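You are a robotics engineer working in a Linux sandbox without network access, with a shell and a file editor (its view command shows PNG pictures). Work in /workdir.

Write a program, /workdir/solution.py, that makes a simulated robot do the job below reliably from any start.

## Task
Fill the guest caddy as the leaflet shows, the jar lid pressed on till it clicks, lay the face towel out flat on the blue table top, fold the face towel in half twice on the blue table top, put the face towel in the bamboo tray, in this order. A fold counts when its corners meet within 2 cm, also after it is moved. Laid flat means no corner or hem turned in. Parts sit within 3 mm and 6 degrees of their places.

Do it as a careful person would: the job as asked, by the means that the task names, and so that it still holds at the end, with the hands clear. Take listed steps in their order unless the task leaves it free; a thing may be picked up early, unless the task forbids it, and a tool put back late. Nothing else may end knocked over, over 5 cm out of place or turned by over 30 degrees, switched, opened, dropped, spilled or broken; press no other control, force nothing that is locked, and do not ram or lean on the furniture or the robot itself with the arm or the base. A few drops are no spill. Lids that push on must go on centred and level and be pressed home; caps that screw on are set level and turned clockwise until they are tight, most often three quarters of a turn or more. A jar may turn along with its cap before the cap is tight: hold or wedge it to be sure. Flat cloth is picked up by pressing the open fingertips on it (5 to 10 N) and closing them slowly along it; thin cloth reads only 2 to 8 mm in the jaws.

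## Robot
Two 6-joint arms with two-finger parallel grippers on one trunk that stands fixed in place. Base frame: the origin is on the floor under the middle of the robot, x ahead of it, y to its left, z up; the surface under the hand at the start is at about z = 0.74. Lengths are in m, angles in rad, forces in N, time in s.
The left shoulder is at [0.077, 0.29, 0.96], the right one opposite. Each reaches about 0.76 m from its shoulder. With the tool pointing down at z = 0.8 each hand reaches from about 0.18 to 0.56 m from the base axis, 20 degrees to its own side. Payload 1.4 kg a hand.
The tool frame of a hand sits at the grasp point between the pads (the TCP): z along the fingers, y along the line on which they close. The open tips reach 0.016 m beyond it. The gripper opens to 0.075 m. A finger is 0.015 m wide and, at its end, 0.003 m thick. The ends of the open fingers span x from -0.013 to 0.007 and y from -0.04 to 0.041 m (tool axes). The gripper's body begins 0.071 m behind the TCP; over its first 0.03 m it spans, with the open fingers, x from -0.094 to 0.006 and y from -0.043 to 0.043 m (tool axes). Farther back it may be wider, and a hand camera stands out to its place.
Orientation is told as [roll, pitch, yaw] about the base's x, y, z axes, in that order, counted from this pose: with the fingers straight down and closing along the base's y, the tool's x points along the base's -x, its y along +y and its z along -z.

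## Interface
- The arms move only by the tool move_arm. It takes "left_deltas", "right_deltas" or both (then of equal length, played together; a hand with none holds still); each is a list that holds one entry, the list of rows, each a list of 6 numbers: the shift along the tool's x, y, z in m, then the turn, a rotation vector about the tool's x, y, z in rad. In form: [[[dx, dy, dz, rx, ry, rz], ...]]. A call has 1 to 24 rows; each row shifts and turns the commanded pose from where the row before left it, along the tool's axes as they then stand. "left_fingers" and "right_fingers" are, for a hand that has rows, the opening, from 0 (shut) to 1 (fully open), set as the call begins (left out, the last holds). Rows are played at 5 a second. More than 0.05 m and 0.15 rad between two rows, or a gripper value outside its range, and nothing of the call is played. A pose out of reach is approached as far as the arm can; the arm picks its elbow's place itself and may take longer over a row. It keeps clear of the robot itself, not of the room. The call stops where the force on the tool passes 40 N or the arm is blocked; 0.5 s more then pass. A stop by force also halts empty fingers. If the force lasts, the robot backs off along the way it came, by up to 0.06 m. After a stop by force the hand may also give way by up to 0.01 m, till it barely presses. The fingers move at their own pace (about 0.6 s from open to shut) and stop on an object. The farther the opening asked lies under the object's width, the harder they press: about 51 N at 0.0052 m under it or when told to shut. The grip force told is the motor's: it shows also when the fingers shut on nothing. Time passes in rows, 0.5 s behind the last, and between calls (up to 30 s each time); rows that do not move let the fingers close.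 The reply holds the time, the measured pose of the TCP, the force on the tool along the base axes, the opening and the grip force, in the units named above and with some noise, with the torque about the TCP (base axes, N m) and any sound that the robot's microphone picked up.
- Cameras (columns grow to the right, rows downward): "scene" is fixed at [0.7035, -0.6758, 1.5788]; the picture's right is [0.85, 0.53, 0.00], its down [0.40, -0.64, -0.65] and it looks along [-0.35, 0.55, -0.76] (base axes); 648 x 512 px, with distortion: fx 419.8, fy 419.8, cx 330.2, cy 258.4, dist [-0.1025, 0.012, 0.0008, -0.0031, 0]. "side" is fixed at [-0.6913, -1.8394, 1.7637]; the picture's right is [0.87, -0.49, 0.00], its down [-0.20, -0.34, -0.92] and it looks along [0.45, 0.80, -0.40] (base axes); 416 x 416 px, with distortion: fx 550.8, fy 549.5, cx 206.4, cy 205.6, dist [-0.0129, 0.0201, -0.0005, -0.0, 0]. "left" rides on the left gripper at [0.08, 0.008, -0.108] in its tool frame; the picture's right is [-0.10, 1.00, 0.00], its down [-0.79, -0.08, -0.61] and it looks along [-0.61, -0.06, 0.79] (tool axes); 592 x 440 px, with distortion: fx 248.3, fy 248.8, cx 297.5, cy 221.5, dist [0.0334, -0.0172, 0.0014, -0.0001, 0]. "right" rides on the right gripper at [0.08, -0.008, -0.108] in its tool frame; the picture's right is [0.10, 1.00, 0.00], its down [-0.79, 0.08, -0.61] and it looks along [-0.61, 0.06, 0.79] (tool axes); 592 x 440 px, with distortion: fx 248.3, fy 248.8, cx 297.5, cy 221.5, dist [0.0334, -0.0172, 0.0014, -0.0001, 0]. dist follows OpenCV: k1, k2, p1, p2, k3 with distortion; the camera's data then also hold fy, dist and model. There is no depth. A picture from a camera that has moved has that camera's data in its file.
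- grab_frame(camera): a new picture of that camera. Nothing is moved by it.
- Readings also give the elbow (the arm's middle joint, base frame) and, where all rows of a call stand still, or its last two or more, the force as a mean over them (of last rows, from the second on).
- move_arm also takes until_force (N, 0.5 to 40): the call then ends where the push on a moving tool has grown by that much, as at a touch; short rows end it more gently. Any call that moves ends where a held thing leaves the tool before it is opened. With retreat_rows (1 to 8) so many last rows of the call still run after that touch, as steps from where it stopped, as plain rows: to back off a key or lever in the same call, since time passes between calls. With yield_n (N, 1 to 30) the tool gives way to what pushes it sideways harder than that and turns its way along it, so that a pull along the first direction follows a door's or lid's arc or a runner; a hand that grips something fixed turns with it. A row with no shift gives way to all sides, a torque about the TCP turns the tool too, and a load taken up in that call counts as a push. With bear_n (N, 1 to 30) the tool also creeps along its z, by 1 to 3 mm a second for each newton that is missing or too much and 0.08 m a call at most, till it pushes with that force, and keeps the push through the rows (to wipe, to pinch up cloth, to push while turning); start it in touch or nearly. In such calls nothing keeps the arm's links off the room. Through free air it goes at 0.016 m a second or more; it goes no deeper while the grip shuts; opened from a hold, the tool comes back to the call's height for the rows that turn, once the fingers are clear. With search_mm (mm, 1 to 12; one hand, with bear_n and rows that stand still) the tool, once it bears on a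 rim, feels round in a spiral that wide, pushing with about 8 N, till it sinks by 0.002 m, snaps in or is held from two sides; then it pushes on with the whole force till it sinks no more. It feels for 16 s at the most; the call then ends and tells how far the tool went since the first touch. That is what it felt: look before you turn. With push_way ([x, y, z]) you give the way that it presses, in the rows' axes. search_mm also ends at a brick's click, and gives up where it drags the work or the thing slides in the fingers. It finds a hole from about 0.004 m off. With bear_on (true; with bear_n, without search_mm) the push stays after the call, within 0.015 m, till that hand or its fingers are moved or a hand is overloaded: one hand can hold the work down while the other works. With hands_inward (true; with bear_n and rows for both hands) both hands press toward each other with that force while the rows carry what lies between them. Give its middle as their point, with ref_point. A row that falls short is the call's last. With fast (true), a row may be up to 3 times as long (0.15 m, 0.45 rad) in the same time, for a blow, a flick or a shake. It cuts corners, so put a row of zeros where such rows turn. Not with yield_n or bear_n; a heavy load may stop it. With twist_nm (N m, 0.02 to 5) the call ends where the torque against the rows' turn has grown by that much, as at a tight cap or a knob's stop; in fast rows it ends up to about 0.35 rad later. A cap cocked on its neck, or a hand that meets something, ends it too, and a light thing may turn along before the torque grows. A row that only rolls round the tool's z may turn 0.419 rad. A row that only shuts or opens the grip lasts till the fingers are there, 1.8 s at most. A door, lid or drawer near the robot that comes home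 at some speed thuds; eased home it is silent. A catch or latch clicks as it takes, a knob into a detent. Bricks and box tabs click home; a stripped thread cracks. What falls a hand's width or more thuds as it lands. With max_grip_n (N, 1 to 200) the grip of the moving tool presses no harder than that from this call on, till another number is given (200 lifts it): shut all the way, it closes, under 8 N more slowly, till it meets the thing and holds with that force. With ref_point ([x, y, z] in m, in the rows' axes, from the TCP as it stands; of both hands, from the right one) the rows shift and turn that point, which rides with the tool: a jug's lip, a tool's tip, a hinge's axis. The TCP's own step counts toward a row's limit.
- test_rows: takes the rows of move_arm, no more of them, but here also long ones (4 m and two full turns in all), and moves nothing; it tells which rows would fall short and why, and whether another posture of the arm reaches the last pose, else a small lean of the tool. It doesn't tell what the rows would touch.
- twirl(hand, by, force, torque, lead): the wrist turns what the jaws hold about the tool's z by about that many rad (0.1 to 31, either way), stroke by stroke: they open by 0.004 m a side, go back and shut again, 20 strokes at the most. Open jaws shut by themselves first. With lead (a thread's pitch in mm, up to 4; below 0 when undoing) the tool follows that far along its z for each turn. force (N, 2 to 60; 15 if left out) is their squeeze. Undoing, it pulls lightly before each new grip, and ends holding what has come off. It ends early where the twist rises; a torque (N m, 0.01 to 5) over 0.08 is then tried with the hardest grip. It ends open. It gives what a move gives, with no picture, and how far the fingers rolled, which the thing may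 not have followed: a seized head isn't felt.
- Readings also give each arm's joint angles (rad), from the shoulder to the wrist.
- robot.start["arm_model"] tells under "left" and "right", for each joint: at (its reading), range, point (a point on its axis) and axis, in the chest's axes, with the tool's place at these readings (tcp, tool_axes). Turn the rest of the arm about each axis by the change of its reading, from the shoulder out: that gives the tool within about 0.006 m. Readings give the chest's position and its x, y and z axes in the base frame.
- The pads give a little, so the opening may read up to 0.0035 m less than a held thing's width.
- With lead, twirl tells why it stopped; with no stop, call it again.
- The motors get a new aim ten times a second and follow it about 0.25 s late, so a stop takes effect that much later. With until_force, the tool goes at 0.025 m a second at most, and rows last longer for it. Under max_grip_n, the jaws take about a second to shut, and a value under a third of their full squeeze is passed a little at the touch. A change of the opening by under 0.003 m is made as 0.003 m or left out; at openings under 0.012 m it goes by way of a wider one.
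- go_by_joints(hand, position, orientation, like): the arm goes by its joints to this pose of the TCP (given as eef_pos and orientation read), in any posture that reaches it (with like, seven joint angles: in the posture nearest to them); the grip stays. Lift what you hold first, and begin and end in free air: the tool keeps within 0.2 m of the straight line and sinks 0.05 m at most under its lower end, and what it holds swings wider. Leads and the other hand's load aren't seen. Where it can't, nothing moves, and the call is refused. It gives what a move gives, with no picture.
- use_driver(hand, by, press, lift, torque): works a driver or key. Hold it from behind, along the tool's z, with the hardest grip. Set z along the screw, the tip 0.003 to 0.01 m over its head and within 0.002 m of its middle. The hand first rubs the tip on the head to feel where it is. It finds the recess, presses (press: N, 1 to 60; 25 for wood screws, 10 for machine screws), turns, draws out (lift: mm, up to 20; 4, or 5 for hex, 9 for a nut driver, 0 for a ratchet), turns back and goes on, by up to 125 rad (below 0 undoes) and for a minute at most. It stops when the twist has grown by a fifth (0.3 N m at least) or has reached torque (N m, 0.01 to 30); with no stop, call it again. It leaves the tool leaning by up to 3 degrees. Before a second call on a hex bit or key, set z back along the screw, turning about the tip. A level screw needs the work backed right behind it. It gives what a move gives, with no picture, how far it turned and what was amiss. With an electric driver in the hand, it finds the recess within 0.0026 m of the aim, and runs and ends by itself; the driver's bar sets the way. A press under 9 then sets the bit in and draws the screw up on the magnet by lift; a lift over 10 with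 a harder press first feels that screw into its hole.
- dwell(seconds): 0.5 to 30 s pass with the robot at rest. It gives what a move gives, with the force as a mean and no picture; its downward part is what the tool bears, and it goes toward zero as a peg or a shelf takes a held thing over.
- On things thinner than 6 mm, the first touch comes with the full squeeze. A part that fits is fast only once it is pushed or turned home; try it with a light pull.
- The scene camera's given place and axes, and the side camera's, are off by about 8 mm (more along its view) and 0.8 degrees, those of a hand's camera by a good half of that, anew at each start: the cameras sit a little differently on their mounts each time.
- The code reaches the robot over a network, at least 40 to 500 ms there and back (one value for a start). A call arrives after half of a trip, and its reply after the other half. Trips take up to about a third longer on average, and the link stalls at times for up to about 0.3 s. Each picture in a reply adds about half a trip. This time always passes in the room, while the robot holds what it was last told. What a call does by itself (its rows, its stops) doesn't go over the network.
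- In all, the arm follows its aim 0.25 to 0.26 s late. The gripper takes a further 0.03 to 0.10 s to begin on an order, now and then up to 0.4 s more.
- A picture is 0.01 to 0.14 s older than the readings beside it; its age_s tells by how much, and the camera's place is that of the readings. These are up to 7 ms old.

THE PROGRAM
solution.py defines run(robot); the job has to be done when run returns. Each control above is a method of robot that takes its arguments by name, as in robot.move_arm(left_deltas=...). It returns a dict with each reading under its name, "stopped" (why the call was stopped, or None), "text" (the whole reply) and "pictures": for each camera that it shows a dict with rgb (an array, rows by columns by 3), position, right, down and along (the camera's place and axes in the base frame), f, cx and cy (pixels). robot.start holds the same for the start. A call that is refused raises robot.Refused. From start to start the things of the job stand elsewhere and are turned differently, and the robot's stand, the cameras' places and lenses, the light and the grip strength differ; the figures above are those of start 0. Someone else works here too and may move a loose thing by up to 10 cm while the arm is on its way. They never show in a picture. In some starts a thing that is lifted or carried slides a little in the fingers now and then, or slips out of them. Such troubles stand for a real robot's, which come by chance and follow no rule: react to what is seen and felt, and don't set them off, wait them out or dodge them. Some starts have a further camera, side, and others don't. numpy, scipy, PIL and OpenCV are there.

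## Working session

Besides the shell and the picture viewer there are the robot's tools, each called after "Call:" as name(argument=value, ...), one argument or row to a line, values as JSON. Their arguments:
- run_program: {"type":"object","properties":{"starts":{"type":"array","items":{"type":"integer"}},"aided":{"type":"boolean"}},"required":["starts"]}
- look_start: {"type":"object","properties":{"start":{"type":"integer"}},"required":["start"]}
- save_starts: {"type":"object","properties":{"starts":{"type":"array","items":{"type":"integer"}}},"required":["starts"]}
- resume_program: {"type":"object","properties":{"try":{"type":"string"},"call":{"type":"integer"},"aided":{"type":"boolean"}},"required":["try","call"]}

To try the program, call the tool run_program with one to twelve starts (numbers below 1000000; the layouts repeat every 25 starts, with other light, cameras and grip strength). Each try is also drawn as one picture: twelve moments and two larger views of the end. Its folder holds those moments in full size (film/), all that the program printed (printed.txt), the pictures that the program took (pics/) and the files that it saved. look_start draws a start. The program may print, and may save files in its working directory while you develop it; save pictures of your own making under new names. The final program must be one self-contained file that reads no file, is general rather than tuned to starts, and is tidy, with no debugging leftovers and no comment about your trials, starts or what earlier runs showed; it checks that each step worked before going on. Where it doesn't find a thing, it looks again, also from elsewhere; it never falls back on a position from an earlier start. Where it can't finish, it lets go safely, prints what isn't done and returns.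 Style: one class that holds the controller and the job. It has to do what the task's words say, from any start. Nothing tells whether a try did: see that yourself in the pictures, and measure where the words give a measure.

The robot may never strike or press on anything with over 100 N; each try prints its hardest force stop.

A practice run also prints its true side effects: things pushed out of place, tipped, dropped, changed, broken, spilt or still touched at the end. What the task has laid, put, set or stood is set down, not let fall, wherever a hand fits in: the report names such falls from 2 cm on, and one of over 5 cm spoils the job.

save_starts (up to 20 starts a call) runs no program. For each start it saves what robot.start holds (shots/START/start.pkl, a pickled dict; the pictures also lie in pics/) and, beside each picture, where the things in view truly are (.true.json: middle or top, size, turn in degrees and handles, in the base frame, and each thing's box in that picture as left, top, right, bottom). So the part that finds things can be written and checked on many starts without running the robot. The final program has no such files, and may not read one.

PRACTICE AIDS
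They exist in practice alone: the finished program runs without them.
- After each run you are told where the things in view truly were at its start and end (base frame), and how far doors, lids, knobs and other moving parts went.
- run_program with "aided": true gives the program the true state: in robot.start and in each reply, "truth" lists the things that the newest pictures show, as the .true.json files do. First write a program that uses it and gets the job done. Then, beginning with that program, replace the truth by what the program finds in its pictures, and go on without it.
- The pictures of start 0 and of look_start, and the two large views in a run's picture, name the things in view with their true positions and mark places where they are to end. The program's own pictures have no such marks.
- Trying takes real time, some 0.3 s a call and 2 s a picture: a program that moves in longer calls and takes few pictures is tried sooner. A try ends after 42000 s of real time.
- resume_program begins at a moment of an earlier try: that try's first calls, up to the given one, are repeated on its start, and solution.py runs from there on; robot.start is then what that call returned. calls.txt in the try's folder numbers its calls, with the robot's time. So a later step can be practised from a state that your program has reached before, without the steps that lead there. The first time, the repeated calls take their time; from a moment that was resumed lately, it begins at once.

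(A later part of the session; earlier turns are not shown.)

View /workdir/view/b.png

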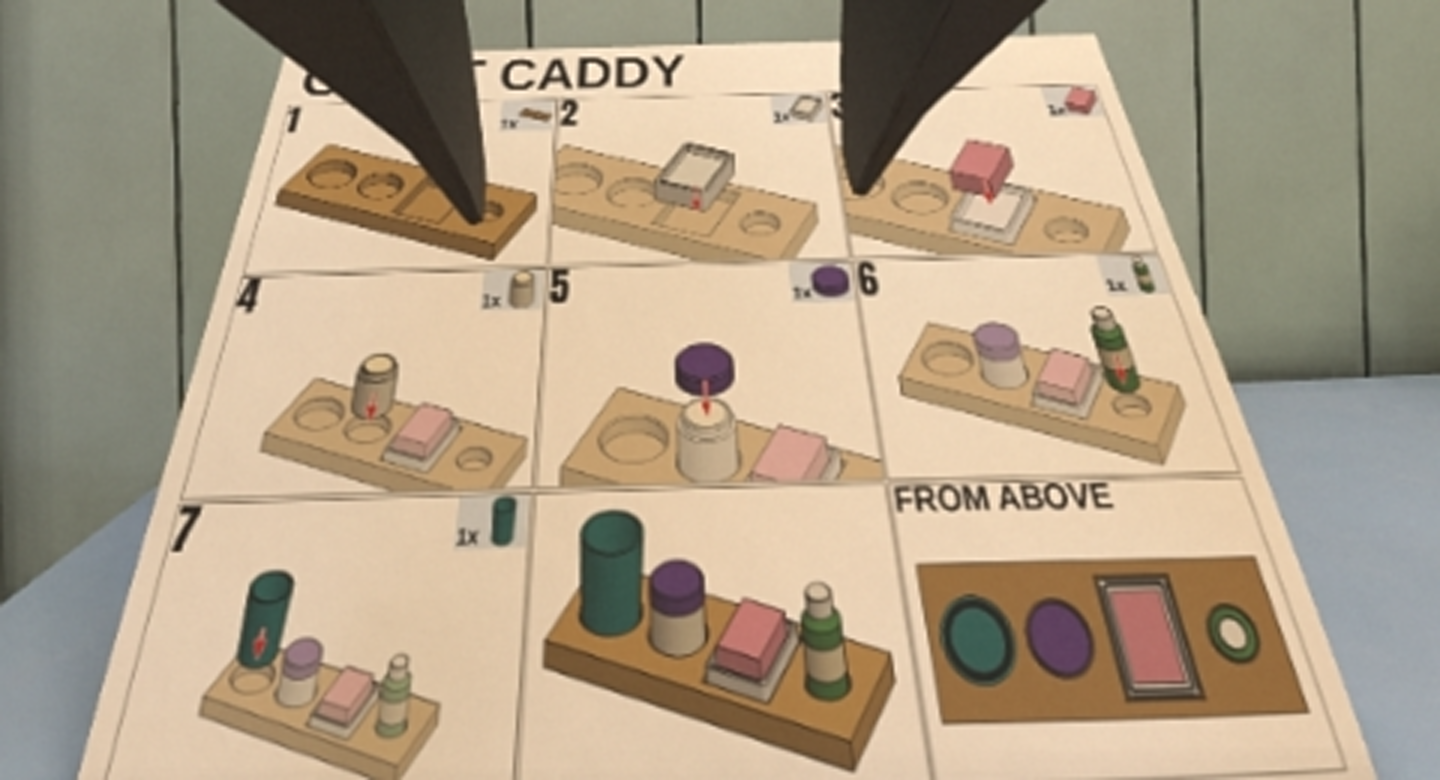

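```bash
cd /workdir; python3 - <<'E'
import sys; sys.path.insert(0,'dev')
from cam import *; from base import *
from collections import defaultdict
S=defaultdict(set)
for s in range(40):
    for n,t in truth(s).items():
        if 'size' in t: S[n].add(tuple(t['size']))
for n in S: print(n,S[n])
for s in range(25):
    T=truth(s); T2=truth(s+25) if s<15 else T
    t=T['face towel']; tb=(T.get('blue table top') or {'top':[.63,.03]})['top']
    lf=T.get('leaflet') or T2.get('leaflet')
    print(s,t['own_corners'],t['lies_open'],t['top_z'], lf and (round(lf['centre'][0]-tb[0],3),round(lf['centre'][1]-tb[1],3),lf['yaw']))
d=load(0)
K=Kin(d['arm_model']['left'],np.array(d['chest position']))
print(K.pt, K.ax)
for z in (0.75,0.8,0.85,0.9,1.0,1.1,1.2):
  out=[]
  for pitch in(-0.3,0,0.2,0.4,0.6,0.9,1.3,1.57):
    xs=[];q=None
    for x in np.arange(0.1,0.85,0.01):
        qq,ok=K.ik(np.array([x,0.3,z]),tool(0,pitch),q if q is not None else np.array([0,0.6,1.6,0.9,1.57,0]),0.03)
        if ok: xs.append(x); q=qq
    out.append(f"p{pitch}: {min(xs):.2f}-{max(xs):.2f}" if xs else f'p{pitch}: none')
  print(z,' | '.join(out))
E
```

```text
tooth mug {(0.054, 0.054, 0.085)}
balm jar {(0.044, 0.043, 0.054)}
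soap dish {(0.052, 0.072, 0.026)}
lotion bottle {(0.032, 0.031, 0.089)}
guest soap {(0.037, 0.056, 0.022)}
jar lid {(0.046, 0.046, 0.015)}
blue table top {(1.2, 0.73)}
guest caddy {(0.26, 0.096, 0.022)}
bamboo tray {(0.21, 0.21, 0.022)}
leaflet {(0.42, 0.193, 0.265)}
0 [[0.502, -0.007, 0.743], [0.468, -0.152, 0.743], [0.454, -0.204, 0.745], [0.321, -0.012, 0.748]] 0.33 0.798 (0.11, 0.269, -93.0)
1 [[0.58, -0.107, 0.743], [0.553, -0.245, 0.743], [0.546, -0.296, 0.744], [0.394, -0.121, 0.749]] 0.31 0.806 None
2 [[0.51, -0.006, 0.743], [0.52, -0.154, 0.743], [0.529, -0.207, 0.745], [0.334, -0.073, 0.748]] 0.34 0.802 None
3 [[0.429, 0.119, 0.743], [0.445, -0.023, 0.743], [0.453, -0.076, 0.749], [0.249, 0.05, 0.748]] 0.35 0.803 (0.087, 0.25, -95.0)
4 [[0.498, 0.061, 0.743], [0.475, -0.089, 0.743], [0.473, -0.144, 0.746], [0.316, 0.031, 0.749]] 0.33 0.801 (0.084, 0.281, -88.0)
5 [[0.676, 0.053, 0.743], [0.651, -0.096, 0.743], [0.648, -0.149, 0.746], [0.486, 0.02, 0.748]] 0.33 0.802 None
6 [[0.555, 0.11, 0.743], [0.57, -0.038, 0.743], [0.578, -0.097, 0.748], [0.406, 0.057, 0.749]] 0.33 0.807 (0.091, 0.278, -93.0)
7 [[0.523, -0.179, 0.743], [0.472, -0.318, 0.743], [0.454, -0.372, 0.747], [0.342, -0.162, 0.749]] 0.35 0.792 None
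8 [[0.526, -0.143, 0.743], [0.471, -0.272, 0.743], [0.449, -0.324, 0.746], [0.35, -0.108, 0.748]] 0.33 0.801 None
9 [[0.6, 0.02, 0.743], [0.583, -0.122, 0.743], [0.581, -0.174, 0.744], [0.414, -0.011, 0.749]] 0.33 0.809 None
10 [[0.53, -0.004, 0.743], [0.474, -0.133, 0.743], [0.46, -0.187, 0.748], [0.354, 0.028, 0.748]] 0.34 0.801 (0.099, 0.35, -94.0)
11 [[0.546, -0.041, 0.743], [0.585, -0.186, 0.743], [0.602, -0.239, 0.749], [0.387, -0.136, 0.748]] 0.36 0.79 None
12 [[0.514, 0.051, 0.743], [0.569, -0.082, 0.743], [0.575, -0.148, 0.743], [0.378, -0.017, 0.748]] 0.36 0.796 None
13 [[0.577, -0.013, 0.743], [0.526, -0.155, 0.743], [0.507, -0.21, 0.746], [0.392, -0.011, 0.754]] 0.33 0.801 (0.091, 0.19, -90.0)
14 [[0.617, -0.15, 0.743], [0.588, -0.293, 0.743], [0.582, -0.344, 0.747], [0.439, -0.16, 0.749]] 0.33 0.804 None
15 [[0.451, 0.113, 0.743], [0.476, -0.032, 0.743], [0.484, -0.084, 0.749], [0.282, 0.04, 0.748]] 0.35 0.802 (0.158, 0.318, -107.0)
16 [[0.46, 0.103, 0.743], [0.458, -0.041, 0.743], [0.453, -0.101, 0.743], [0.282, 0.054, 0.75]] 0.35 0.799 (0.141, 0.187, -90.0)
17 [[0.516, -0.013, 0.743], [0.539, -0.163, 0.743], [0.546, -0.219, 0.748], [0.359, -0.08, 0.748]] 0.33 0.799 (0.087, 0.363, -96.0)
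18 [[0.545, -0.034, 0.743], [0.545, -0.183, 0.743], [0.549, -0.239, 0.745], [0.368, -0.09, 0.748]] 0.33 0.804 (0.159, 0.35, -82.0)
19 [[0.584, -0.156, 0.743], [0.615, -0.299, 0.743], [0.628, -0.35, 0.747], [0.421, -0.234, 0.747]] 0.34 0.797 None
20 [[0.384, 0.002, 0.743], [0.405, -0.148, 0.743], [0.409, -0.201, 0.747], [0.215, -0.067, 0.746]] 0.34 0.803 None
21 [[0.639, 0.046, 0.743], [0.598, -0.09, 0.742], [0.585, -0.15, 0.747], [0.461, 0.056, 0.749]] 0.34 0.802 None
22 [[0.564, -0.047, 0.743], [0.557, -0.204, 0.743], [0.56, -0.257, 0.744], [0.383, -0.108, 0.749]] 0.33 0.802 None
23 [[0.449, -0.019, 0.743], [0.454, -0.175, 0.743], [0.46, -0.23, 0.745], [0.272, -0.093, 0.749]] 0.34 0.803 (0.127, 0.325, -75.0)
24 [[0.581, -0.084, 0.743], [0.625, -0.225, 0.743], [0.641, -0.28, 0.748], [0.435, -0.161, 0.748]] 0.34 0.813 None
[[0.0599 0.3    0.919 ]
 [0.0774 0.2903 0.9599]
 [0.1263 0.2632 1.2179]
 [0.3465 0.1411 1.2019]
 [0.3814 0.1218 1.1281]
 [0.3469 0.1405 1.0926]] [[ 0.00000000e+00  0.00000000e+00 -1.00000000e+00]
 [ 4.84810617e-01  8.74619154e-01  0.00000000e+00]
 [ 4.84810617e-01  8.74619154e-01  0.00000000e+00]
 [ 4.84810617e-01  8.74619154e-01  0.00000000e+00]
 [ 8.74603931e-01 -4.84802179e-01  5.90002652e-03]
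 [ 3.00005409e-04  1.28002308e-02  9.99918029e-01]]
0.75 p-0.3: 0.10-0.47 | p0: 0.13-0.55 | p0.2: 0.18-0.59 | p0.4: 0.23-0.64 | p0.6: 0.28-0.69 | p0.9: 0.33-0.75 | p1.3: 0.53-0.80 | p1.57: 0.65-0.80
0.8 p-0.3: 0.10-0.46 | p0: 0.10-0.54 | p0.2: 0.13-0.59 | p0.4: 0.19-0.64 | p0.6: 0.25-0.69 | p0.9: 0.33-0.75 | p1.3: 0.49-0.81 | p1.57: 0.63-0.82
0.85 p-0.3: 0.10-0.44 | p0: 0.10-0.53 | p0.2: 0.10-0.58 | p0.4: 0.10-0.63 | p0.6: 0.15-0.68 | p0.9: 0.30-0.75 | p1.3: 0.40-0.81 | p1.57: 0.60-0.83
0.9 p-0.3: 0.10-0.40 | p0: 0.10-0.51 | p0.2: 0.10-0.56 | p0.4: 0.10-0.61 | p0.6: 0.13-0.66 | p0.9: 0.21-0.74 | p1.3: 0.38-0.81 | p1.57: 0.54-0.83
1.0 p-0.3: none | p0: 0.17-0.40 | p0.2: 0.14-0.50 | p0.4: 0.13-0.56 | p0.6: 0.12-0.62 | p0.9: 0.13-0.70 | p1.3: 0.26-0.79 | p1.57: 0.36-0.82
1.1 p-0.3: none | p0: none | p0.2: none | p0.4: 0.24-0.45 | p0.6: 0.18-0.54 | p0.9: 0.12-0.64 | p1.3: 0.15-0.75 | p1.57: 0.25-0.80
1.2 p-0.3: none | p0: none | p0.2: none | p0.4: none | p0.6: none | p0.9: 0.20-0.53 | p1.3: 0.10-0.68 | p1.57: 0.10-0.75
```

```bash
cd /workdir; cat > dev/e2.py <<'E'
def run(robot):
    st=robot.start; t00=time.time()
    print('wall',time.time())
    cmd={h:(np.array(st[h+'_eef_pos']),rpy(st[h+'_orientation'])) for h in('left','right')}
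    K={h:Kin(st['arm_model'][h],np.array(st['chest position'])) for h in cmd}
    log=[]; last={}
    T={t['name']:t for t in st['truth']}
    def go(h,p,R,**kw):
        p0,R0=cmd[h]; p=np.array(p,float)
        if not K[h].ik(p,R,margin=0.03)[1]: print('unreachable',h,p); return None
        w=unrv(R0.T@R); n=int(max(1,np.ceil(np.linalg.norm(p-p0)/0.04),np.ceil(np.linalg.norm(w)/0.13)))
        rows=[]
        for i in range(n):
            Ri=R0@rv(w*i/n); rows.append(list(Ri.T@(p-p0)/n)+list(w/n))
        r=robot.move_arm(**{h+'_deltas':[[[float(x) for x in row] for row in rows]]},**kw)
        cmd[h]=(p,R); last['r']=r
        print(h,r['stopped'],'err',np.round(np.array(r[h+'_eef_pos'])-p,4),np.round(unrv(rpy(r[h+'_orientation'])@R.T),3),r[h+'_wrist_force'])
        return r
    def grab(c):
        r=robot.grab_frame(camera=c); log.append(dict(cam=c,pic=r['pictures'][c],read={k:v for k,v in last['r'].items() if k not in('pictures','truth')},truth=r['truth'],cmd=dict(cmd)))
    def view(h,target,dist,yaw,pitch,roll=0):
        R=tool(yaw,pitch,roll); ray=R@np.array([-0.3,0,0.95]); cam=np.array(target)-dist*ray
        p=cam-R@np.array([0.08,0,-0.108])
        if p[2]<0.87: print('low'); return
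        if go(h,p,R) is not None: grab(h)
    tw=np.array(T['face towel']['centre']); cad=np.array(T['guest caddy']['centre']) if 'guest caddy' in T else np.array(T['blue table top']['top'])+[-0.1,0.31,0.011]
    go('left',[0.3,0.3,0.98],tool(0,0.1))
    view('right',tw,0.30,0,0.1); view('right',tw,0.25,0.5,0.0); view('right',tw,0.25,-0.5,0.0)
    view('right',tw+[0,-0.3,0],0.32,0,0.1)
    view('right',cad,0.35,0.9,0.4);view('right',cad,0.30,0.7,0.5)
    go('right',[0.3,-0.3,0.98],tool(0,0.1)); grab('scene')
    for d,y,p,r in [(0.35,0,0.2,0),(0.3,0,0,0),(0.25,0,0,0),(0.25,0,0.25,0),(0.25,0.5,0.25,0),(0.25,1.0,0.1,0),(0.25,0,0.25,0),(0.25,-0.5,0.25,0),(0.25,-1.0,0.1,0),(0.25,0,0.25,0),(0.25,0,0.25,0.3),(0.25,0,0.25,0),(0.25,0,0.25,-0.3),(0.25,0,0.25,0),(0.36,0,0.6,0),(0.25,0,0.25,0)]:
        view('left',cad,d,y,p,r)
    for n in ['soap dish','balm jar','lotion bottle','tooth mug','jar lid','guest soap']:
        c=np.array(T[n]['centre'])
        if c[1]<0.42: view('left',c,0.235 if n in('soap dish','jar lid','guest soap') else 0.21,0,0.25)
    pickle.dump(dict(log=log,start={k:v for k,v in st.items() if k!='pictures'}),open('log.pkl','wb'))
    print('wall',time.time(),time.time()-t00)
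E
cat dev/base.py dev/e2.py > solution.py
```

```text
(no output)
```

Call:
run_program(
  starts=[0,8,17,13],
  aided=true,
)

```text
start 0: the program ran to its end; ended at 46 s after 47 calls; force stops 0; side effects: none; picture: runs/004_start0/film.png
truly, at the start (base frame, m): tooth mug middle [0.365, 0.333, 0.782], turned 165.0 degrees; balm jar middle [0.416, 0.023, 0.767], turned 94.0 degrees; soap dish middle [0.3, 0.161, 0.753], turned 81.0 degrees; lotion bottle middle [0.307, 0.259, 0.784], turned -132.0 degrees; guest soap middle [0.312, 0.464, 0.751], turned 69.0 degrees; jar lid middle [0.263, 0.392, 0.747], turned -100.0 degrees; face towel middle [0.434, -0.104, 0.761], its own corners [[0.502, -0.007, 0.743], [0.468, -0.152, 0.743], [0.454, -0.204, 0.745], [0.321, -0.012, 0.748]], 33% lying open; blue table top top [0.58, -0.07, 0.74], turned -90.0 degrees; bamboo tray top [0.405, -0.42, 0.745], turned -90.0 degrees; guest caddy middle [0.48, 0.24, 0.751], turned -90.0 degrees; bamboo tray middle [0.405, -0.42, 0.751], turned -90.0 degrees; leaflet middle [0.69, 0.199, 0.873], turned -93.0 degrees
truly, at the end (base frame, m): tooth mug middle [0.365, 0.333, 0.782], turned 165.0 degrees; balm jar middle [0.416, 0.023, 0.767], turned 94.0 degrees; soap dish middle [0.3, 0.161, 0.753], turned 81.0 degrees; lotion bottle middle [0.307, 0.259, 0.784], turned -132.0 degrees; guest soap middle [0.312, 0.464, 0.751], turned 69.0 degrees; jar lid middle [0.263, 0.392, 0.747], turned -100.0 degrees; face towel middle [0.434, -0.104, 0.761], its own corners [[0.502, -0.007, 0.743], [0.468, -0.152, 0.743], [0.454, -0.204, 0.745], [0.321, -0.012, 0.748]], 33% lying open; blue table top top [0.58, -0.07, 0.74], turned -90.0 degrees;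 bamboo tray top [0.405, -0.42, 0.745], turned -90.0 degrees; guest caddy middle [0.48, 0.24, 0.751], turned -90.0 degrees; bamboo tray middle [0.405, -0.42, 0.751], turned -90.0 degrees; leaflet middle [0.69, 0.199, 0.873], turned -93.0 degrees
wall 1798672946.6755672
left None err [ 0.0018  0.0008 -0.0006] [0.002 0.011 0.003] [3.9, 0.2, 0.6]
right None err [-0.0054  0.0016  0.0013] [ 0.006  0.009 -0.002] [-5.8, -3.7, -2.1]
right None err [-0.0001  0.0008  0.003 ] [-0.005 -0.01  -0.003] [-8.1, -3.8, -2.0]
right None err [-0.0017  0.0006 -0.0061] [-0.009  0.017  0.013] [6.5, 3.0, 1.0]
right None err [-0.0013 -0.0013 -0.0076] [-0.002  0.016 -0.004] [-2.8, 1.0, -2.1]
unreachable right [0.41134259 0.1534808  0.94804273]
unreachable right [0.40838466 0.17967923 0.90153786]
right None err [ 0.0062 -0.0004 -0.0025] [ 0.011 -0.01   0.002] [4.6, -0.5, 2.4]
left None err [-0.0038  0.0012  0.001 ] [-0.008  0.01  -0.002] [-6.2, 1.8, -2.2]
left None err [ 0.0007 -0.0001  0.0048] [ 0.005 -0.016  0.   ] [2.2, -0.9, 0.5]
left None err [-0.0003 -0.0013  0.007 ] [ 0.007 -0.01   0.002] [-3.3, -0.9, 0.8]
left None err [ 0.0028 -0.0007 -0.0016] [-0.009  0.002 -0.004] [5.8, -0.7, 0.9]
left None err [0.0006 0.0002 0.0021] [-0.011 -0.007 -0.004] [-1.1, 1.4, -0.3]
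left None err [-0.0005 -0.0001  0.0027] [ 0.008 -0.016 -0.012] [-6.5, 1.2, -1.3]
left None err [-0.0007  0.0032 -0.0051] [0.009 0.016 0.014] [5.8, -0.9, 0.0]
left None err [-0.0012  0.0002 -0.0054] [0.006 0.007 0.008] [-3.0, 0.0, -1.0]
left None err [ 0.0006 -0.0004  0.002 ] [-0.009 -0.01   0.009] [-7.1, 2.1, -1.0]
left None err [-0.0027 -0.0022 -0.0048] [-0.009  0.021 -0.011] [1.6, 0.7, 0.1]
left None err [-0.0009 -0.      0.0023] [-0.013 -0.005 -0.003] [-6.1, 4.0, -0.6]
left None err [-0.0004  0.0017 -0.0038] [0.009 0.016 0.011] [1.1, -0.5, 0.5]
left None err [-0.      0.0002  0.003 ] [ 0.012 -0.003  0.008] [-3.8, -0.9, -1.0]
left None err [-0.0011  0.0001 -0.0057] [-0.009  0.011 -0.005] [-1.3, -0.2, -1.5]
left None err [0.0039 0.0006 0.0027] [-0.003 -0.005 -0.007] [2.3, 0.5, 2.4]
left None err [-0.0007 -0.0001  0.0038] [ 0.009 -0.015  0.003] [-5.1, 0.3, -1.6]
low
low
left None err [0.0049 0.0021 0.0014] [ 0.009 -0.009  0.004] [3.7, 0.0, -0.5]
left None err [-0.0061 -0.0006  0.0008] [0.007 0.013 0.009] [-4.6, -1.4, 0.1]
low
wall 1798673073.340675 126.66511011123657

start 8: the program ran to its end; ended at 53 s after 51 calls; force stops 0; side effects: none; picture: runs/004_start8/film.png
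truly, at the start (base frame, m): tooth mug middle [0.374, 0.372, 0.782], turned 176.0 degrees; balm jar middle [0.366, 0.142, 0.767], turned -85.0 degrees; soap dish middle [0.414, -0.032, 0.753], turned -45.0 degrees; lotion bottle middle [0.256, 0.377, 0.784], turned -104.0 degrees; guest soap middle [0.322, 0.253, 0.751], turned 109.0 degrees; jar lid middle [0.318, 0.026, 0.747], turned -27.0 degrees; face towel middle [0.443, -0.217, 0.761], its own corners [[0.526, -0.143, 0.743], [0.471, -0.272, 0.743], [0.449, -0.324, 0.746], [0.35, -0.108, 0.748]], 33% lying open; blue table top top [0.58, -0.12, 0.74], turned -90.0 degrees; bamboo tray top [0.405, -0.47, 0.745], turned -90.0 degrees; guest caddy middle [0.48, 0.19, 0.751], turned -90.0 degrees; bamboo tray middle [0.405, -0.47, 0.751], turned -90.0 degrees
truly, at the end (base frame, m): tooth mug middle [0.374, 0.372, 0.782], turned 176.0 degrees; balm jar middle [0.366, 0.142, 0.767], turned -85.0 degrees; soap dish middle [0.414, -0.032, 0.753], turned -45.0 degrees; lotion bottle middle [0.256, 0.377, 0.784], turned -104.0 degrees; guest soap middle [0.322, 0.253, 0.751], turned 109.0 degrees; jar lid middle [0.318, 0.026, 0.747], turned -27.0 degrees; face towel middle [0.443, -0.217, 0.761], its own corners [[0.526, -0.143, 0.743], [0.471, -0.272, 0.743], [0.449, -0.324, 0.746], [0.35, -0.108, 0.748]], 33% lying open; blue table top top [0.58, -0.12, 0.74], turned -90.0 degrees; bamboo tray top [0.405, -0.47, 0.745], turned -90.0 degrees; guest caddy middle [0.48, 0.19, 0.751], turned -90.0 degrees; bamboo tray middle [0.405, -0.47, 0.751], turned -90.0 degrees; leaflet middle [0.717, 0.189, 0.873], turned -79.0 degrees
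wall 1798672948.8618891
left None err [ 0.0001 -0.0023  0.    ] [ 0.009  0.007 -0.002] [3.3, 0.1, 1.7]
right None err [-0.0051  0.0005  0.0022] [ 0.007  0.015 -0.006] [-5.6, -0.3, 0.2]
right None err [-0.0013 -0.0021  0.0023] [-0.    -0.01  -0.009] [-6.7, -1.7, -1.1]
right None err [-0.002   0.0005 -0.0056] [-0.003  0.02   0.015] [1.2, -0.3, -0.9]
right None err [ 0.0028 -0.0022  0.0026] [-0.016 -0.005 -0.006] [0.7, -0.1, 0.1]
right None err [-0.002  -0.0013  0.0061] [ 0.013 -0.002  0.002] [-6.2, -6.4, -1.6]
right None err [-0.001  -0.0032 -0.0124] [-0.016  0.016  0.007] [8.7, 10.5, 0.7]
right None err [ 0.003  -0.0018 -0.0076] [-0.005  0.009 -0.002] [1.3, 1.1, -0.9]
left None err [-0.0055  0.0002  0.0005] [-0.002  0.011 -0.007] [-2.7, 2.0, -1.3]
left None err [ 0.0009 -0.0006  0.0023] [ 0.007 -0.012  0.   ] [-7.7, 1.3, -2.2]
left None err [ 0.0006 -0.0004  0.009 ] [ 0.005 -0.012  0.002] [-7.7, 0.9, -1.7]
left None err [ 0.0039  0.0004 -0.0025] [-0.003  0.013  0.001] [6.7, -2.6, -0.1]
left None err [0.0016 0.0011 0.0023] [-0.01  -0.014 -0.003] [-6.9, 2.2, -0.4]
left None err [ 0.0006 -0.0005  0.002 ] [ 0.004 -0.013 -0.012] [-6.0, 1.4, -0.7]
left None err [ 0.0002  0.0026 -0.0053] [0.012 0.016 0.015] [8.7, -2.0, -0.9]
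left None err [ 0.0003 -0.0007 -0.0053] [0.009 0.013 0.004] [0.1, 0.2, 0.2]
left None err [0.001  0.0012 0.002 ] [-0.004 -0.013  0.01 ] [-8.3, 2.2, -2.3]
left None err [-0.0026 -0.001  -0.0057] [ 0.002  0.021 -0.01 ] [2.2, -1.1, -0.9]
left None err [-0.0001  0.0005  0.0024] [-0.01  -0.008 -0.003] [-7.1, 5.2, 0.0]
left None err [-0.0004 -0.0011 -0.0046] [0.011 0.014 0.003] [-0.1, -0.4, -0.5]
left None err [ 0.0007 -0.0007 -0.0026] [0.005 0.02  0.001] [2.6, -0.7, 1.1]
left None err [ 0.0025 -0.001   0.0057] [-0.012 -0.017 -0.005] [-1.2, 1.0, -0.9]
left None err [ 0.0013 -0.0018  0.0015] [ 0.006  0.014 -0.003] [5.0, -1.0, 1.1]
left None err [-0.0011 -0.0027  0.0037] [ 0.003 -0.015  0.008] [-6.5, 2.2, -1.4]
low
low
left None err [ 0.004   0.0029 -0.0024] [ 0.012 -0.007  0.006] [3.6, 1.1, 0.5]
left None err [-0.0052  0.0021 -0.0003] [-0.003 -0.004  0.001] [-5.9, -1.0, -0.5]
low
low
wall 1798673085.3105924 136.44870615005493

start 17: the program ran to its end; ended at 39 s after 45 calls; force stops 0; side effects: none; picture: runs/004_start17/film.png
truly, at the start (base frame, m): tooth mug middle [0.318, 0.429, 0.782], turned 77.0 degrees; balm jar middle [0.219, 0.012, 0.767], turned 111.0 degrees; soap dish middle [0.4, 0.019, 0.753], turned 29.0 degrees; lotion bottle middle [0.276, 0.306, 0.784], turned 39.0 degrees; guest soap middle [0.273, 0.158, 0.751], turned -150.0 degrees; jar lid middle [0.206, 0.251, 0.747], turned 155.0 degrees; face towel middle [0.491, -0.131, 0.761], its own corners [[0.516, -0.013, 0.743], [0.539, -0.163, 0.743], [0.546, -0.219, 0.748], [0.359, -0.08, 0.748]], 33% lying open; blue table top top [0.53, -0.07, 0.74], turned -90.0 degrees; bamboo tray top [0.355, -0.42, 0.745], turned -90.0 degrees; guest caddy middle [0.43, 0.24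, 0.751], turned -90.0 degrees; leaflet middle [0.617, 0.293, 0.873], turned -96.0 degrees; bamboo tray middle [0.355, -0.42, 0.751], turned -90.0 degrees
truly, at the end (base frame, m): tooth mug middle [0.318, 0.429, 0.782], turned 77.0 degrees; balm jar middle [0.219, 0.012, 0.767], turned 111.0 degrees; soap dish middle [0.4, 0.019, 0.753], turned 29.0 degrees; lotion bottle middle [0.276, 0.306, 0.784], turned 39.0 degrees; guest soap middle [0.273, 0.158, 0.751], turned -150.0 degrees; jar lid middle [0.206, 0.251, 0.747], turned 155.0 degrees; face towel middle [0.491, -0.131, 0.761], its own corners [[0.516, -0.013, 0.743], [0.539, -0.163, 0.743], [0.546, -0.219, 0.748], [0.359, -0.08, 0.748]], 33% lying open; blue table top top [0.53, -0.07, 0.74], turned -90.0 degrees; bamboo tray top [0.355, -0.42, 0.745], turned -90.0 degrees; guest caddy middle [0.43, 0.24, 0.751], turned -90.0 degrees; bamboo tray middle [0.355, -0.42, 0.751], turned -90.0 degrees; leaflet middle [0.617, 0.293, 0.873], turned -96.0 degrees
wall 1798672957.2675152
left None err [-0.0005 -0.0013 -0.0003] [-0.     0.011  0.004] [3.9, -0.2, 0.8]
right None err [-0.0014  0.0038  0.003 ] [ 0.015 -0.013  0.002] [-8.7, -2.3, -3.0]
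unreachable right [ 0.49538791 -0.12860287  0.8905    ]
right None err [0.017  0.006  0.0001] [ 0.014 -0.083  0.01 ] [-11.9, -2.8, -3.8]
right None err [-0.0006 -0.0003 -0.0058] [-0.009  0.011 -0.004] [-1.8, 0.7, -2.0]
unreachable right [0.36134259 0.1534808  0.94804273]
right None err [0.002  0.0012 0.0058] [ 0.022 -0.005  0.003] [-5.6, -10.1, -1.5]
right None err [-0.0016  0.0004 -0.0046] [-0.005  0.013 -0.   ] [0.9, 1.5, -2.4]
left None err [-0.0049 -0.0004 -0.0005] [-0.01   0.012 -0.011] [-3.8, 0.7, -1.5]
left None err [ 0.0002 -0.0006  0.0018] [ 0.005 -0.016  0.004] [-7.1, 0.2, -2.0]
left None err [ 0.0007 -0.0004  0.0062] [ 0.005 -0.014  0.005] [-0.3, -0.3, 1.2]
left None err [ 0.0017 -0.0002 -0.0016] [-0.005  0.014 -0.001] [5.8, 0.8, -0.2]
left None err [ 0.0004 -0.0007  0.0015] [-0.008 -0.01  -0.006] [-3.9, 2.1, -0.3]
left None err [-0.0002 -0.0008  0.0009] [ 0.004 -0.009 -0.011] [-5.0, 1.6, -1.4]
left None err [ 0.0004  0.0023 -0.0034] [0.012 0.018 0.011] [4.9, -0.4, 0.4]
left None err [-0.0009 -0.0006 -0.0041] [0.008 0.006 0.005] [1.0, -0.4, -0.4]
left None err [0.0002 0.0002 0.0009] [-0.01  -0.007  0.012] [-4.8, 1.2, -1.3]
left None err [-0.0015 -0.0021 -0.0032] [-0.005  0.02  -0.017] [2.8, -1.7, -0.3]
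left None err [-0.0002 -0.0005  0.0009] [-0.012 -0.005 -0.006] [-4.5, 3.5, -1.4]
left None err [ 0.0003  0.0002 -0.0033] [0.007 0.016 0.004] [5.0, -2.2, -0.7]
left None err [ 0.0007 -0.0008  0.0026] [ 0.005 -0.007  0.003] [-2.7, -0.7, 0.9]
left None err [-0.0023  0.0003 -0.007 ] [-0.009  0.014 -0.008] [-1.1, 0.3, -2.1]
left None err [ 0.0042 -0.0024  0.0024] [-0.007 -0.011 -0.003] [4.5, 0.0, 1.9]
left None err [-0.0002  0.0001  0.0001] [ 0.002 -0.01   0.001] [-6.1, 1.1, -2.1]
low
low
left None err [ 0.0033 -0.0006  0.0004] [ 0.007 -0.001  0.007] [3.4, -0.5, 1.8]
low
low
wall 1798673069.351438 112.08392405509949

start 13: the program ran to its end; ended at 48 s after 39 calls; force stops 0; side effects: none; picture: runs/004_start13/film.png
truly, at the start (base frame, m): tooth mug middle [0.324, 0.387, 0.782], turned 64.0 degrees; balm jar middle [0.423, 0.213, 0.767], turned 89.0 degrees; soap dish middle [0.433, 0.011, 0.753], turned 79.0 degrees; lotion bottle middle [0.351, 0.266, 0.784], turned -51.0 degrees; guest soap middle [0.356, 0.103, 0.751], turned -124.0 degrees; jar lid middle [0.433, 0.373, 0.747], turned -72.0 degrees; face towel middle [0.496, -0.106, 0.761], its own corners [[0.577, -0.013, 0.743], [0.526, -0.155, 0.743], [0.507, -0.21, 0.746], [0.392, -0.011, 0.754]], 33% lying open; blue table top top [0.63, -0.07, 0.74], turned -90.0 degrees; bamboo tray top [0.455, -0.42, 0.745], turned -90.0 degrees; guest caddy middle [0.53, 0.24, 0.751], turned -90.0 degrees; bamboo tray middle [0.455, -0.42, 0.751], turned -90.0 degrees; leaflet middle [0.721, 0.12, 0.873], turned -90.0 degrees
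truly, at the end (base frame, m): tooth mug middle [0.324, 0.387, 0.782], turned 64.0 degrees; balm jar middle [0.423, 0.213, 0.767], turned 89.0 degrees; soap dish middle [0.433, 0.011, 0.753], turned 79.0 degrees; lotion bottle middle [0.351, 0.266, 0.784], turned -51.0 degrees; guest soap middle [0.356, 0.103, 0.751], turned -124.0 degrees; jar lid middle [0.433, 0.373, 0.747], turned -72.0 degrees; face towel middle [0.496, -0.106, 0.761], its own corners [[0.577, -0.013, 0.743], [0.526, -0.155, 0.743], [0.507, -0.21, 0.746], [0.392, -0.011, 0.754]], 33% lying open; blue table top top [0.63, -0.07, 0.74], turned -90.0 degrees; bamboo tray top [0.455, -0.42, 0.745], turned -90.0 degrees; guest caddy middle [0.53, 0.24, 0.751], turned -90.0 degrees; bamboo tray middle [0.455, -0.42, 0.751], turned -90.0 degrees
wall 1798672948.5143495
left None err [-0.003  -0.0022 -0.0022] [0.009 0.013 0.009] [4.2, 0.1, 2.6]
right None err [0.0014 0.0007 0.0068] [ 0.009 -0.006  0.006] [-10.2, -5.2, -4.7]
unreachable right [ 0.50038791 -0.10360287  0.8905    ]
unreachable right [ 0.50038791 -0.10839713  0.8905    ]
right None err [-0.0016 -0.0024  0.0047] [-0.014 -0.013 -0.006] [-9.4, 2.0, -3.1]
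unreachable right [0.46134259 0.1534808  0.94804273]
unreachable right [0.45838466 0.17967923 0.90153786]
right None err [ 0.0032  0.0007 -0.0002] [ 0.009 -0.001  0.006] [3.2, -1.3, -0.3]
left None err [-0.0008 -0.001   0.0023] [-0.007 -0.013 -0.006] [-6.7, 1.6, -2.4]
unreachable left [0.52  0.24  0.928]
unreachable left [0.535  0.24   0.8805]
left None err [ 0.0022 -0.0047  0.0083] [-0.005 -0.006 -0.001] [3.8, -0.7, 1.8]
left None err [ 0.0004 -0.0005  0.0022] [-0.007 -0.012 -0.007] [-8.9, 2.1, -1.4]
left None err [ 0.0017 -0.0016  0.0045] [ 0.009 -0.018 -0.01 ] [-3.4, 0.1, -0.3]
left None err [-0.0015  0.0035 -0.0065] [0.009 0.02  0.012] [9.3, -1.4, -0.8]
left None err [-0.0017 -0.0007 -0.0057] [0.006 0.011 0.008] [-0.2, -0.1, -1.8]
left None err [0.001  0.0003 0.0061] [-0.009 -0.017  0.012] [1.3, 1.2, -1.0]
left None err [-0.0034 -0.0018 -0.0062] [-0.003  0.024 -0.01 ] [9.1, -1.6, 1.2]
left None err [-0.0004 -0.0002  0.0022] [-0.01  -0.006 -0.003] [-7.0, 1.9, -1.3]
left None err [-0.0029  0.0001 -0.0037] [0.014 0.022 0.006] [6.1, -1.1, 0.0]
left None err [-0.0006  0.      0.0012] [0.01  0.006 0.007] [-0.8, 0.3, 0.5]
left None err [-0.0029  0.0002 -0.0091] [-0.002  0.014 -0.005] [1.4, 0.1, -1.4]
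left None err [-0.0006 -0.0015  0.0004] [ 0.004  0.008 -0.006] [4.4, -0.3, 1.6]
left None err [-0.0009 -0.0023  0.0052] [ 0.005 -0.01   0.008] [-7.6, -0.3, -1.6]
low
low
left None err [0.0012 0.0003 0.0008] [0.009 0.013 0.007] [5.6, -0.8, 0.6]
left None err [-0.0026  0.0008  0.0012] [0.003 0.006 0.008] [1.6, -0.6, -1.3]
low
low
wall 1798673067.3963346 118.88198685646057
```

```bash
cd /workdir; ls runs/004_start0; cat > dev/ld.py <<'E'
import pickle,glob,numpy as np,cv2
def ld(d): return pickle.load(open(glob.glob(f'/workdir/runs/{d}/**/log.pkl',recursive=True)[0],'rb'))
def bgr(p): return np.ascontiguousarray(p['rgb'][...,::-1])
E
python3 - <<'E'
import sys; sys.path.insert(0,'dev')
from ld import *; from montage import montage
L=ld('004_start0')['log']; L2=ld('004_start8')['log'];L3=ld('004_start17')['log']
ims=[bgr(L[i]['pic']) for i in (0,1,2,3,6,7,9,22)]+[bgr(L2[1]['pic'])]
montage(ims,3,'view/a.png',1.0)
print(L[0]['truth'][:2])
E
```

```text
calls.txt
film
film.png
log.pkl
pics
printed.txt
solution.py
[{'name': 'tooth mug', 'centre': [0.365, 0.333, 0.782], 'size': [0.054, 0.054, 0.085], 'yaw': 165.0, 'tilt': 0, 'foot_top_z': [0.74, 0.825]}, {'name': 'balm jar', 'centre': [0.416, 0.023, 0.767], 'size': [0.044, 0.043, 0.054], 'yaw': 94.0, 'tilt': 0, 'foot_top_z': [0.74, 0.795]}]
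```

View /workdir/view/a.png

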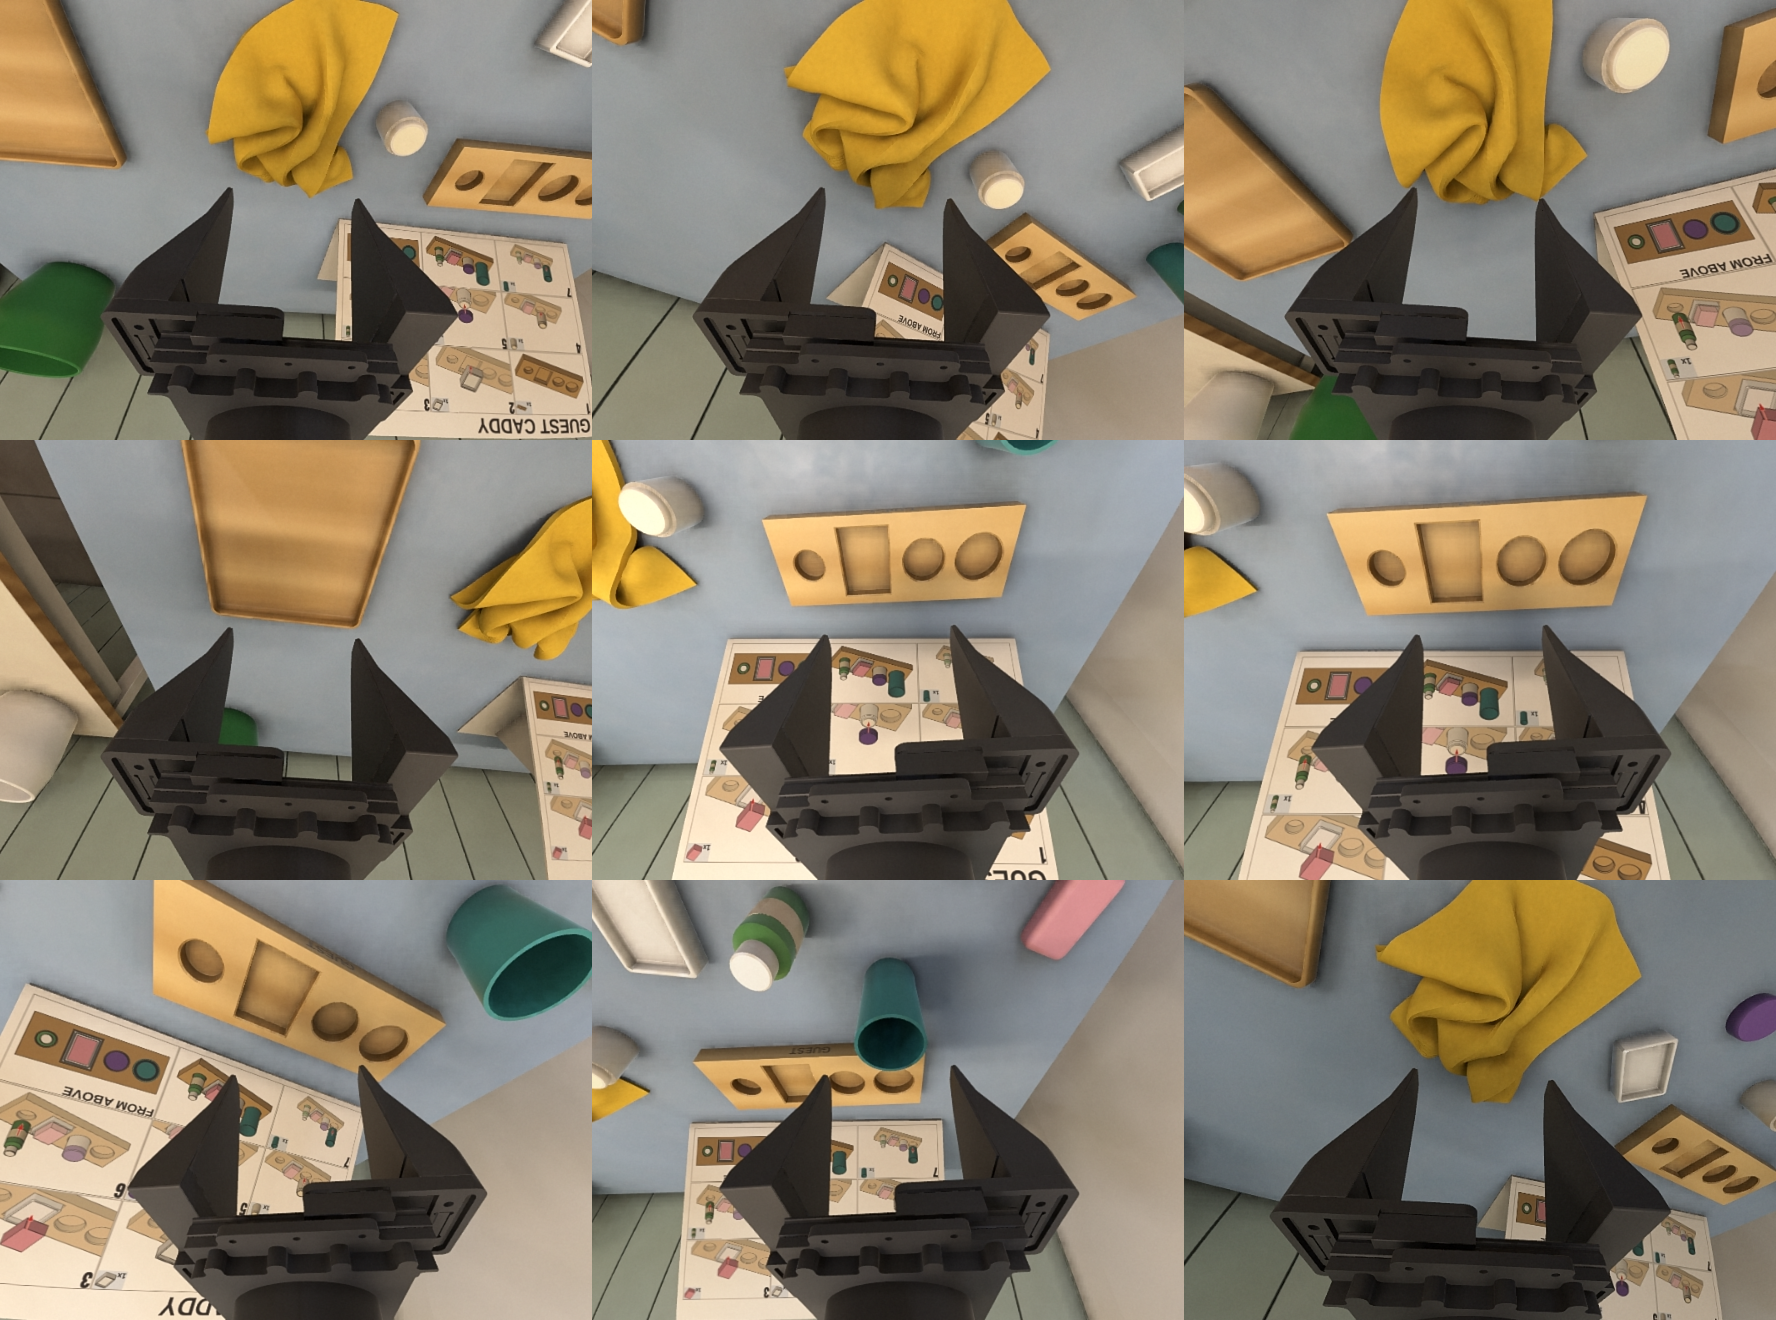

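```bash
cd /workdir; python3 - <<'E'
import sys; sys.path.insert(0,'dev')
from ld import *; from montage import montage; from cam import *
L=ld('004_start0')['log']
im=bgr(L[7]['pic'])
cv2.imwrite('view/a.png',cv2.resize(im[40:190,130:480],None,fx=5,fy=5,interpolation=cv2.INTER_CUBIC))
E
```

```text
(no output)
```

View /workdir/view/a.png

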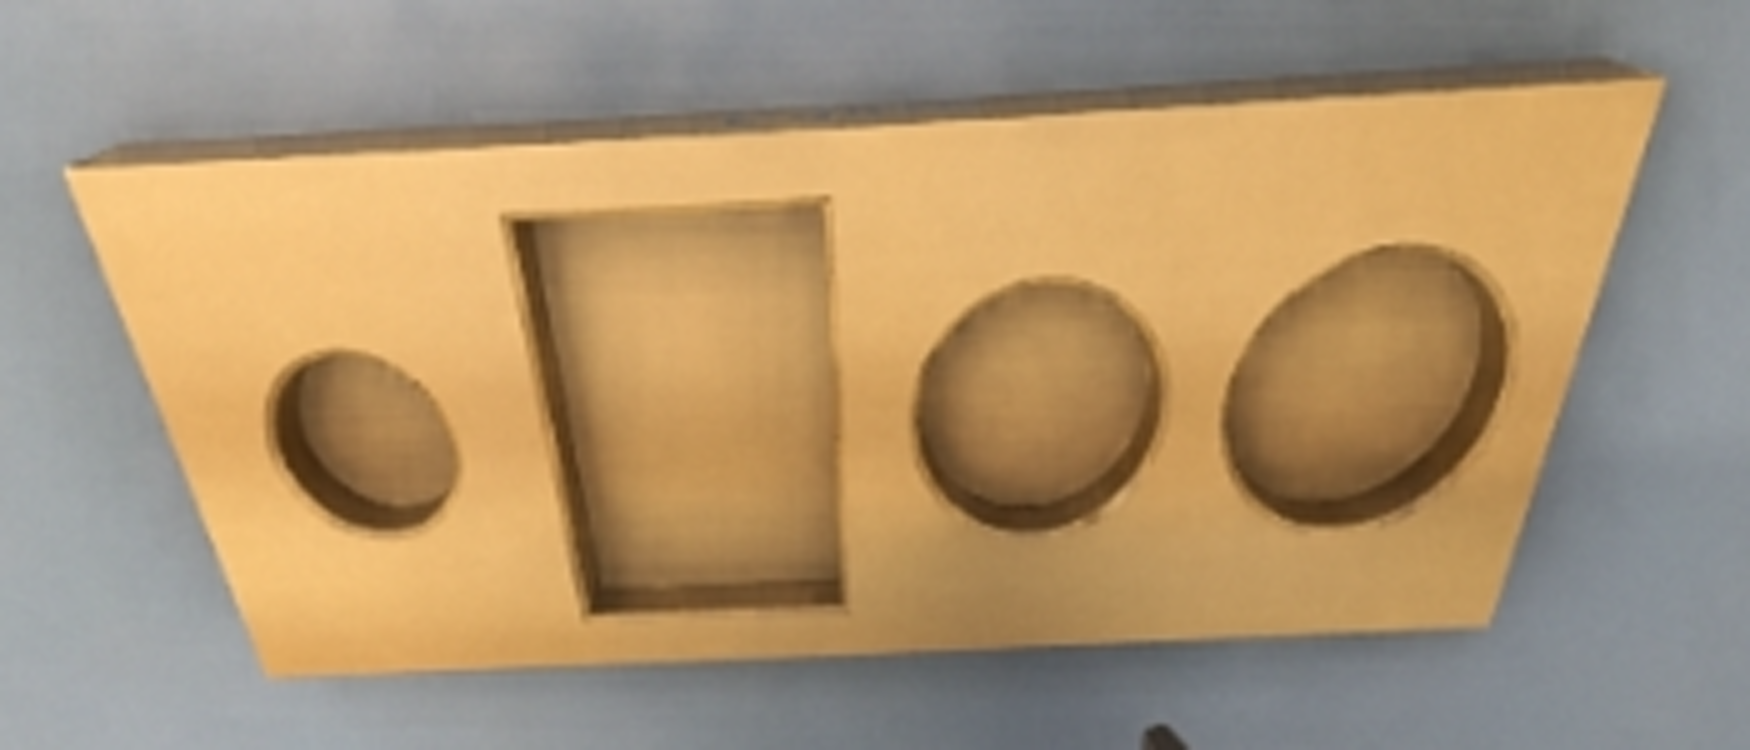

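```bash
cd /workdir; python3 - <<'E'
import sys; sys.path.insert(0,'dev')
from ld import *; from cam import *; from base import *
L=ld('004_start0')['log']; p=L[7]['pic']
im=bgr(p)
uv=(np.array([[64,169],[1667,76],[1490,626],[266,680]])+0.5)/5-0.5+[130,40]
P=np.array([[0.432,0.11,0.762],[0.432,0.37,0.762],[0.528,0.37,0.762],[0.528,0.11,0.762]])
Km=np.array([[p['f'],0,p['cx']],[0,p['fy'],p['cy']],[0,0,1]])
ok,r,t=cv2.solvePnP(P,uv,Km,np.array(p['dist']),flags=cv2.SOLVEPNP_SQPNP); r,t=cv2.solvePnPRefineLM(P,uv,Km,np.array(p['dist']),r,t)
R=cv2.Rodrigues(r)[0]; C=-R.T@t.ravel()
Rn=np.array([p['right'],p['down'],p['along']])
print(C,p['position'],np.degrees(unrv(R.T@Rn)))
q=dict(p,position=C,right=R[0],down=R[1],along=R[2]); print(project(q,P)-uv, project(p,P)-uv)
ys=np.arange(0.10,0.38,1/6000); xs=np.arange(0.42,0.54,1/6000)
G=np.stack(np.broadcast_arrays(xs[:,None],ys[None,:],0.762),-1)
m=project(q,G).astype(np.float32)
o=cv2.remap(im,m[...,0],m[...,1],cv2.INTER_CUBIC)
for k in range(0,281,10):
    cv2.line(o,(k*6,0),(k*6,20),(0,0,255)); cv2.putText(o,str(k-140),(k*6,35),0,0.4,(0,0,255))
    cv2.line(o,(k*6,355),(k*6,365),(0,0,255))
for k in range(0,121,10):
    cv2.line(o,(0,k*6),(20,k*6),(0,0,255)); cv2.putText(o,str(k-60),(22,k*6),0,0.4,(0,0,255))
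cv2.imwrite('view/a.png',o)
E
```

```text
[0.39717893 0.2405033  0.99999197] [0.4034 0.2458 0.9949] [-0.56267725 -1.961699    2.60413003]
[[-0.14100225 -0.14604766]
 [-0.05846877 -0.05022367]
 [-0.04392359  0.1380365 ]
 [ 0.30902291  0.11646276]] [[-7.26082368 13.05978083]
 [-3.27918144 -4.65546084]
 [ 2.4298086   0.43148002]
 [-2.20950537 11.76688932]]
```

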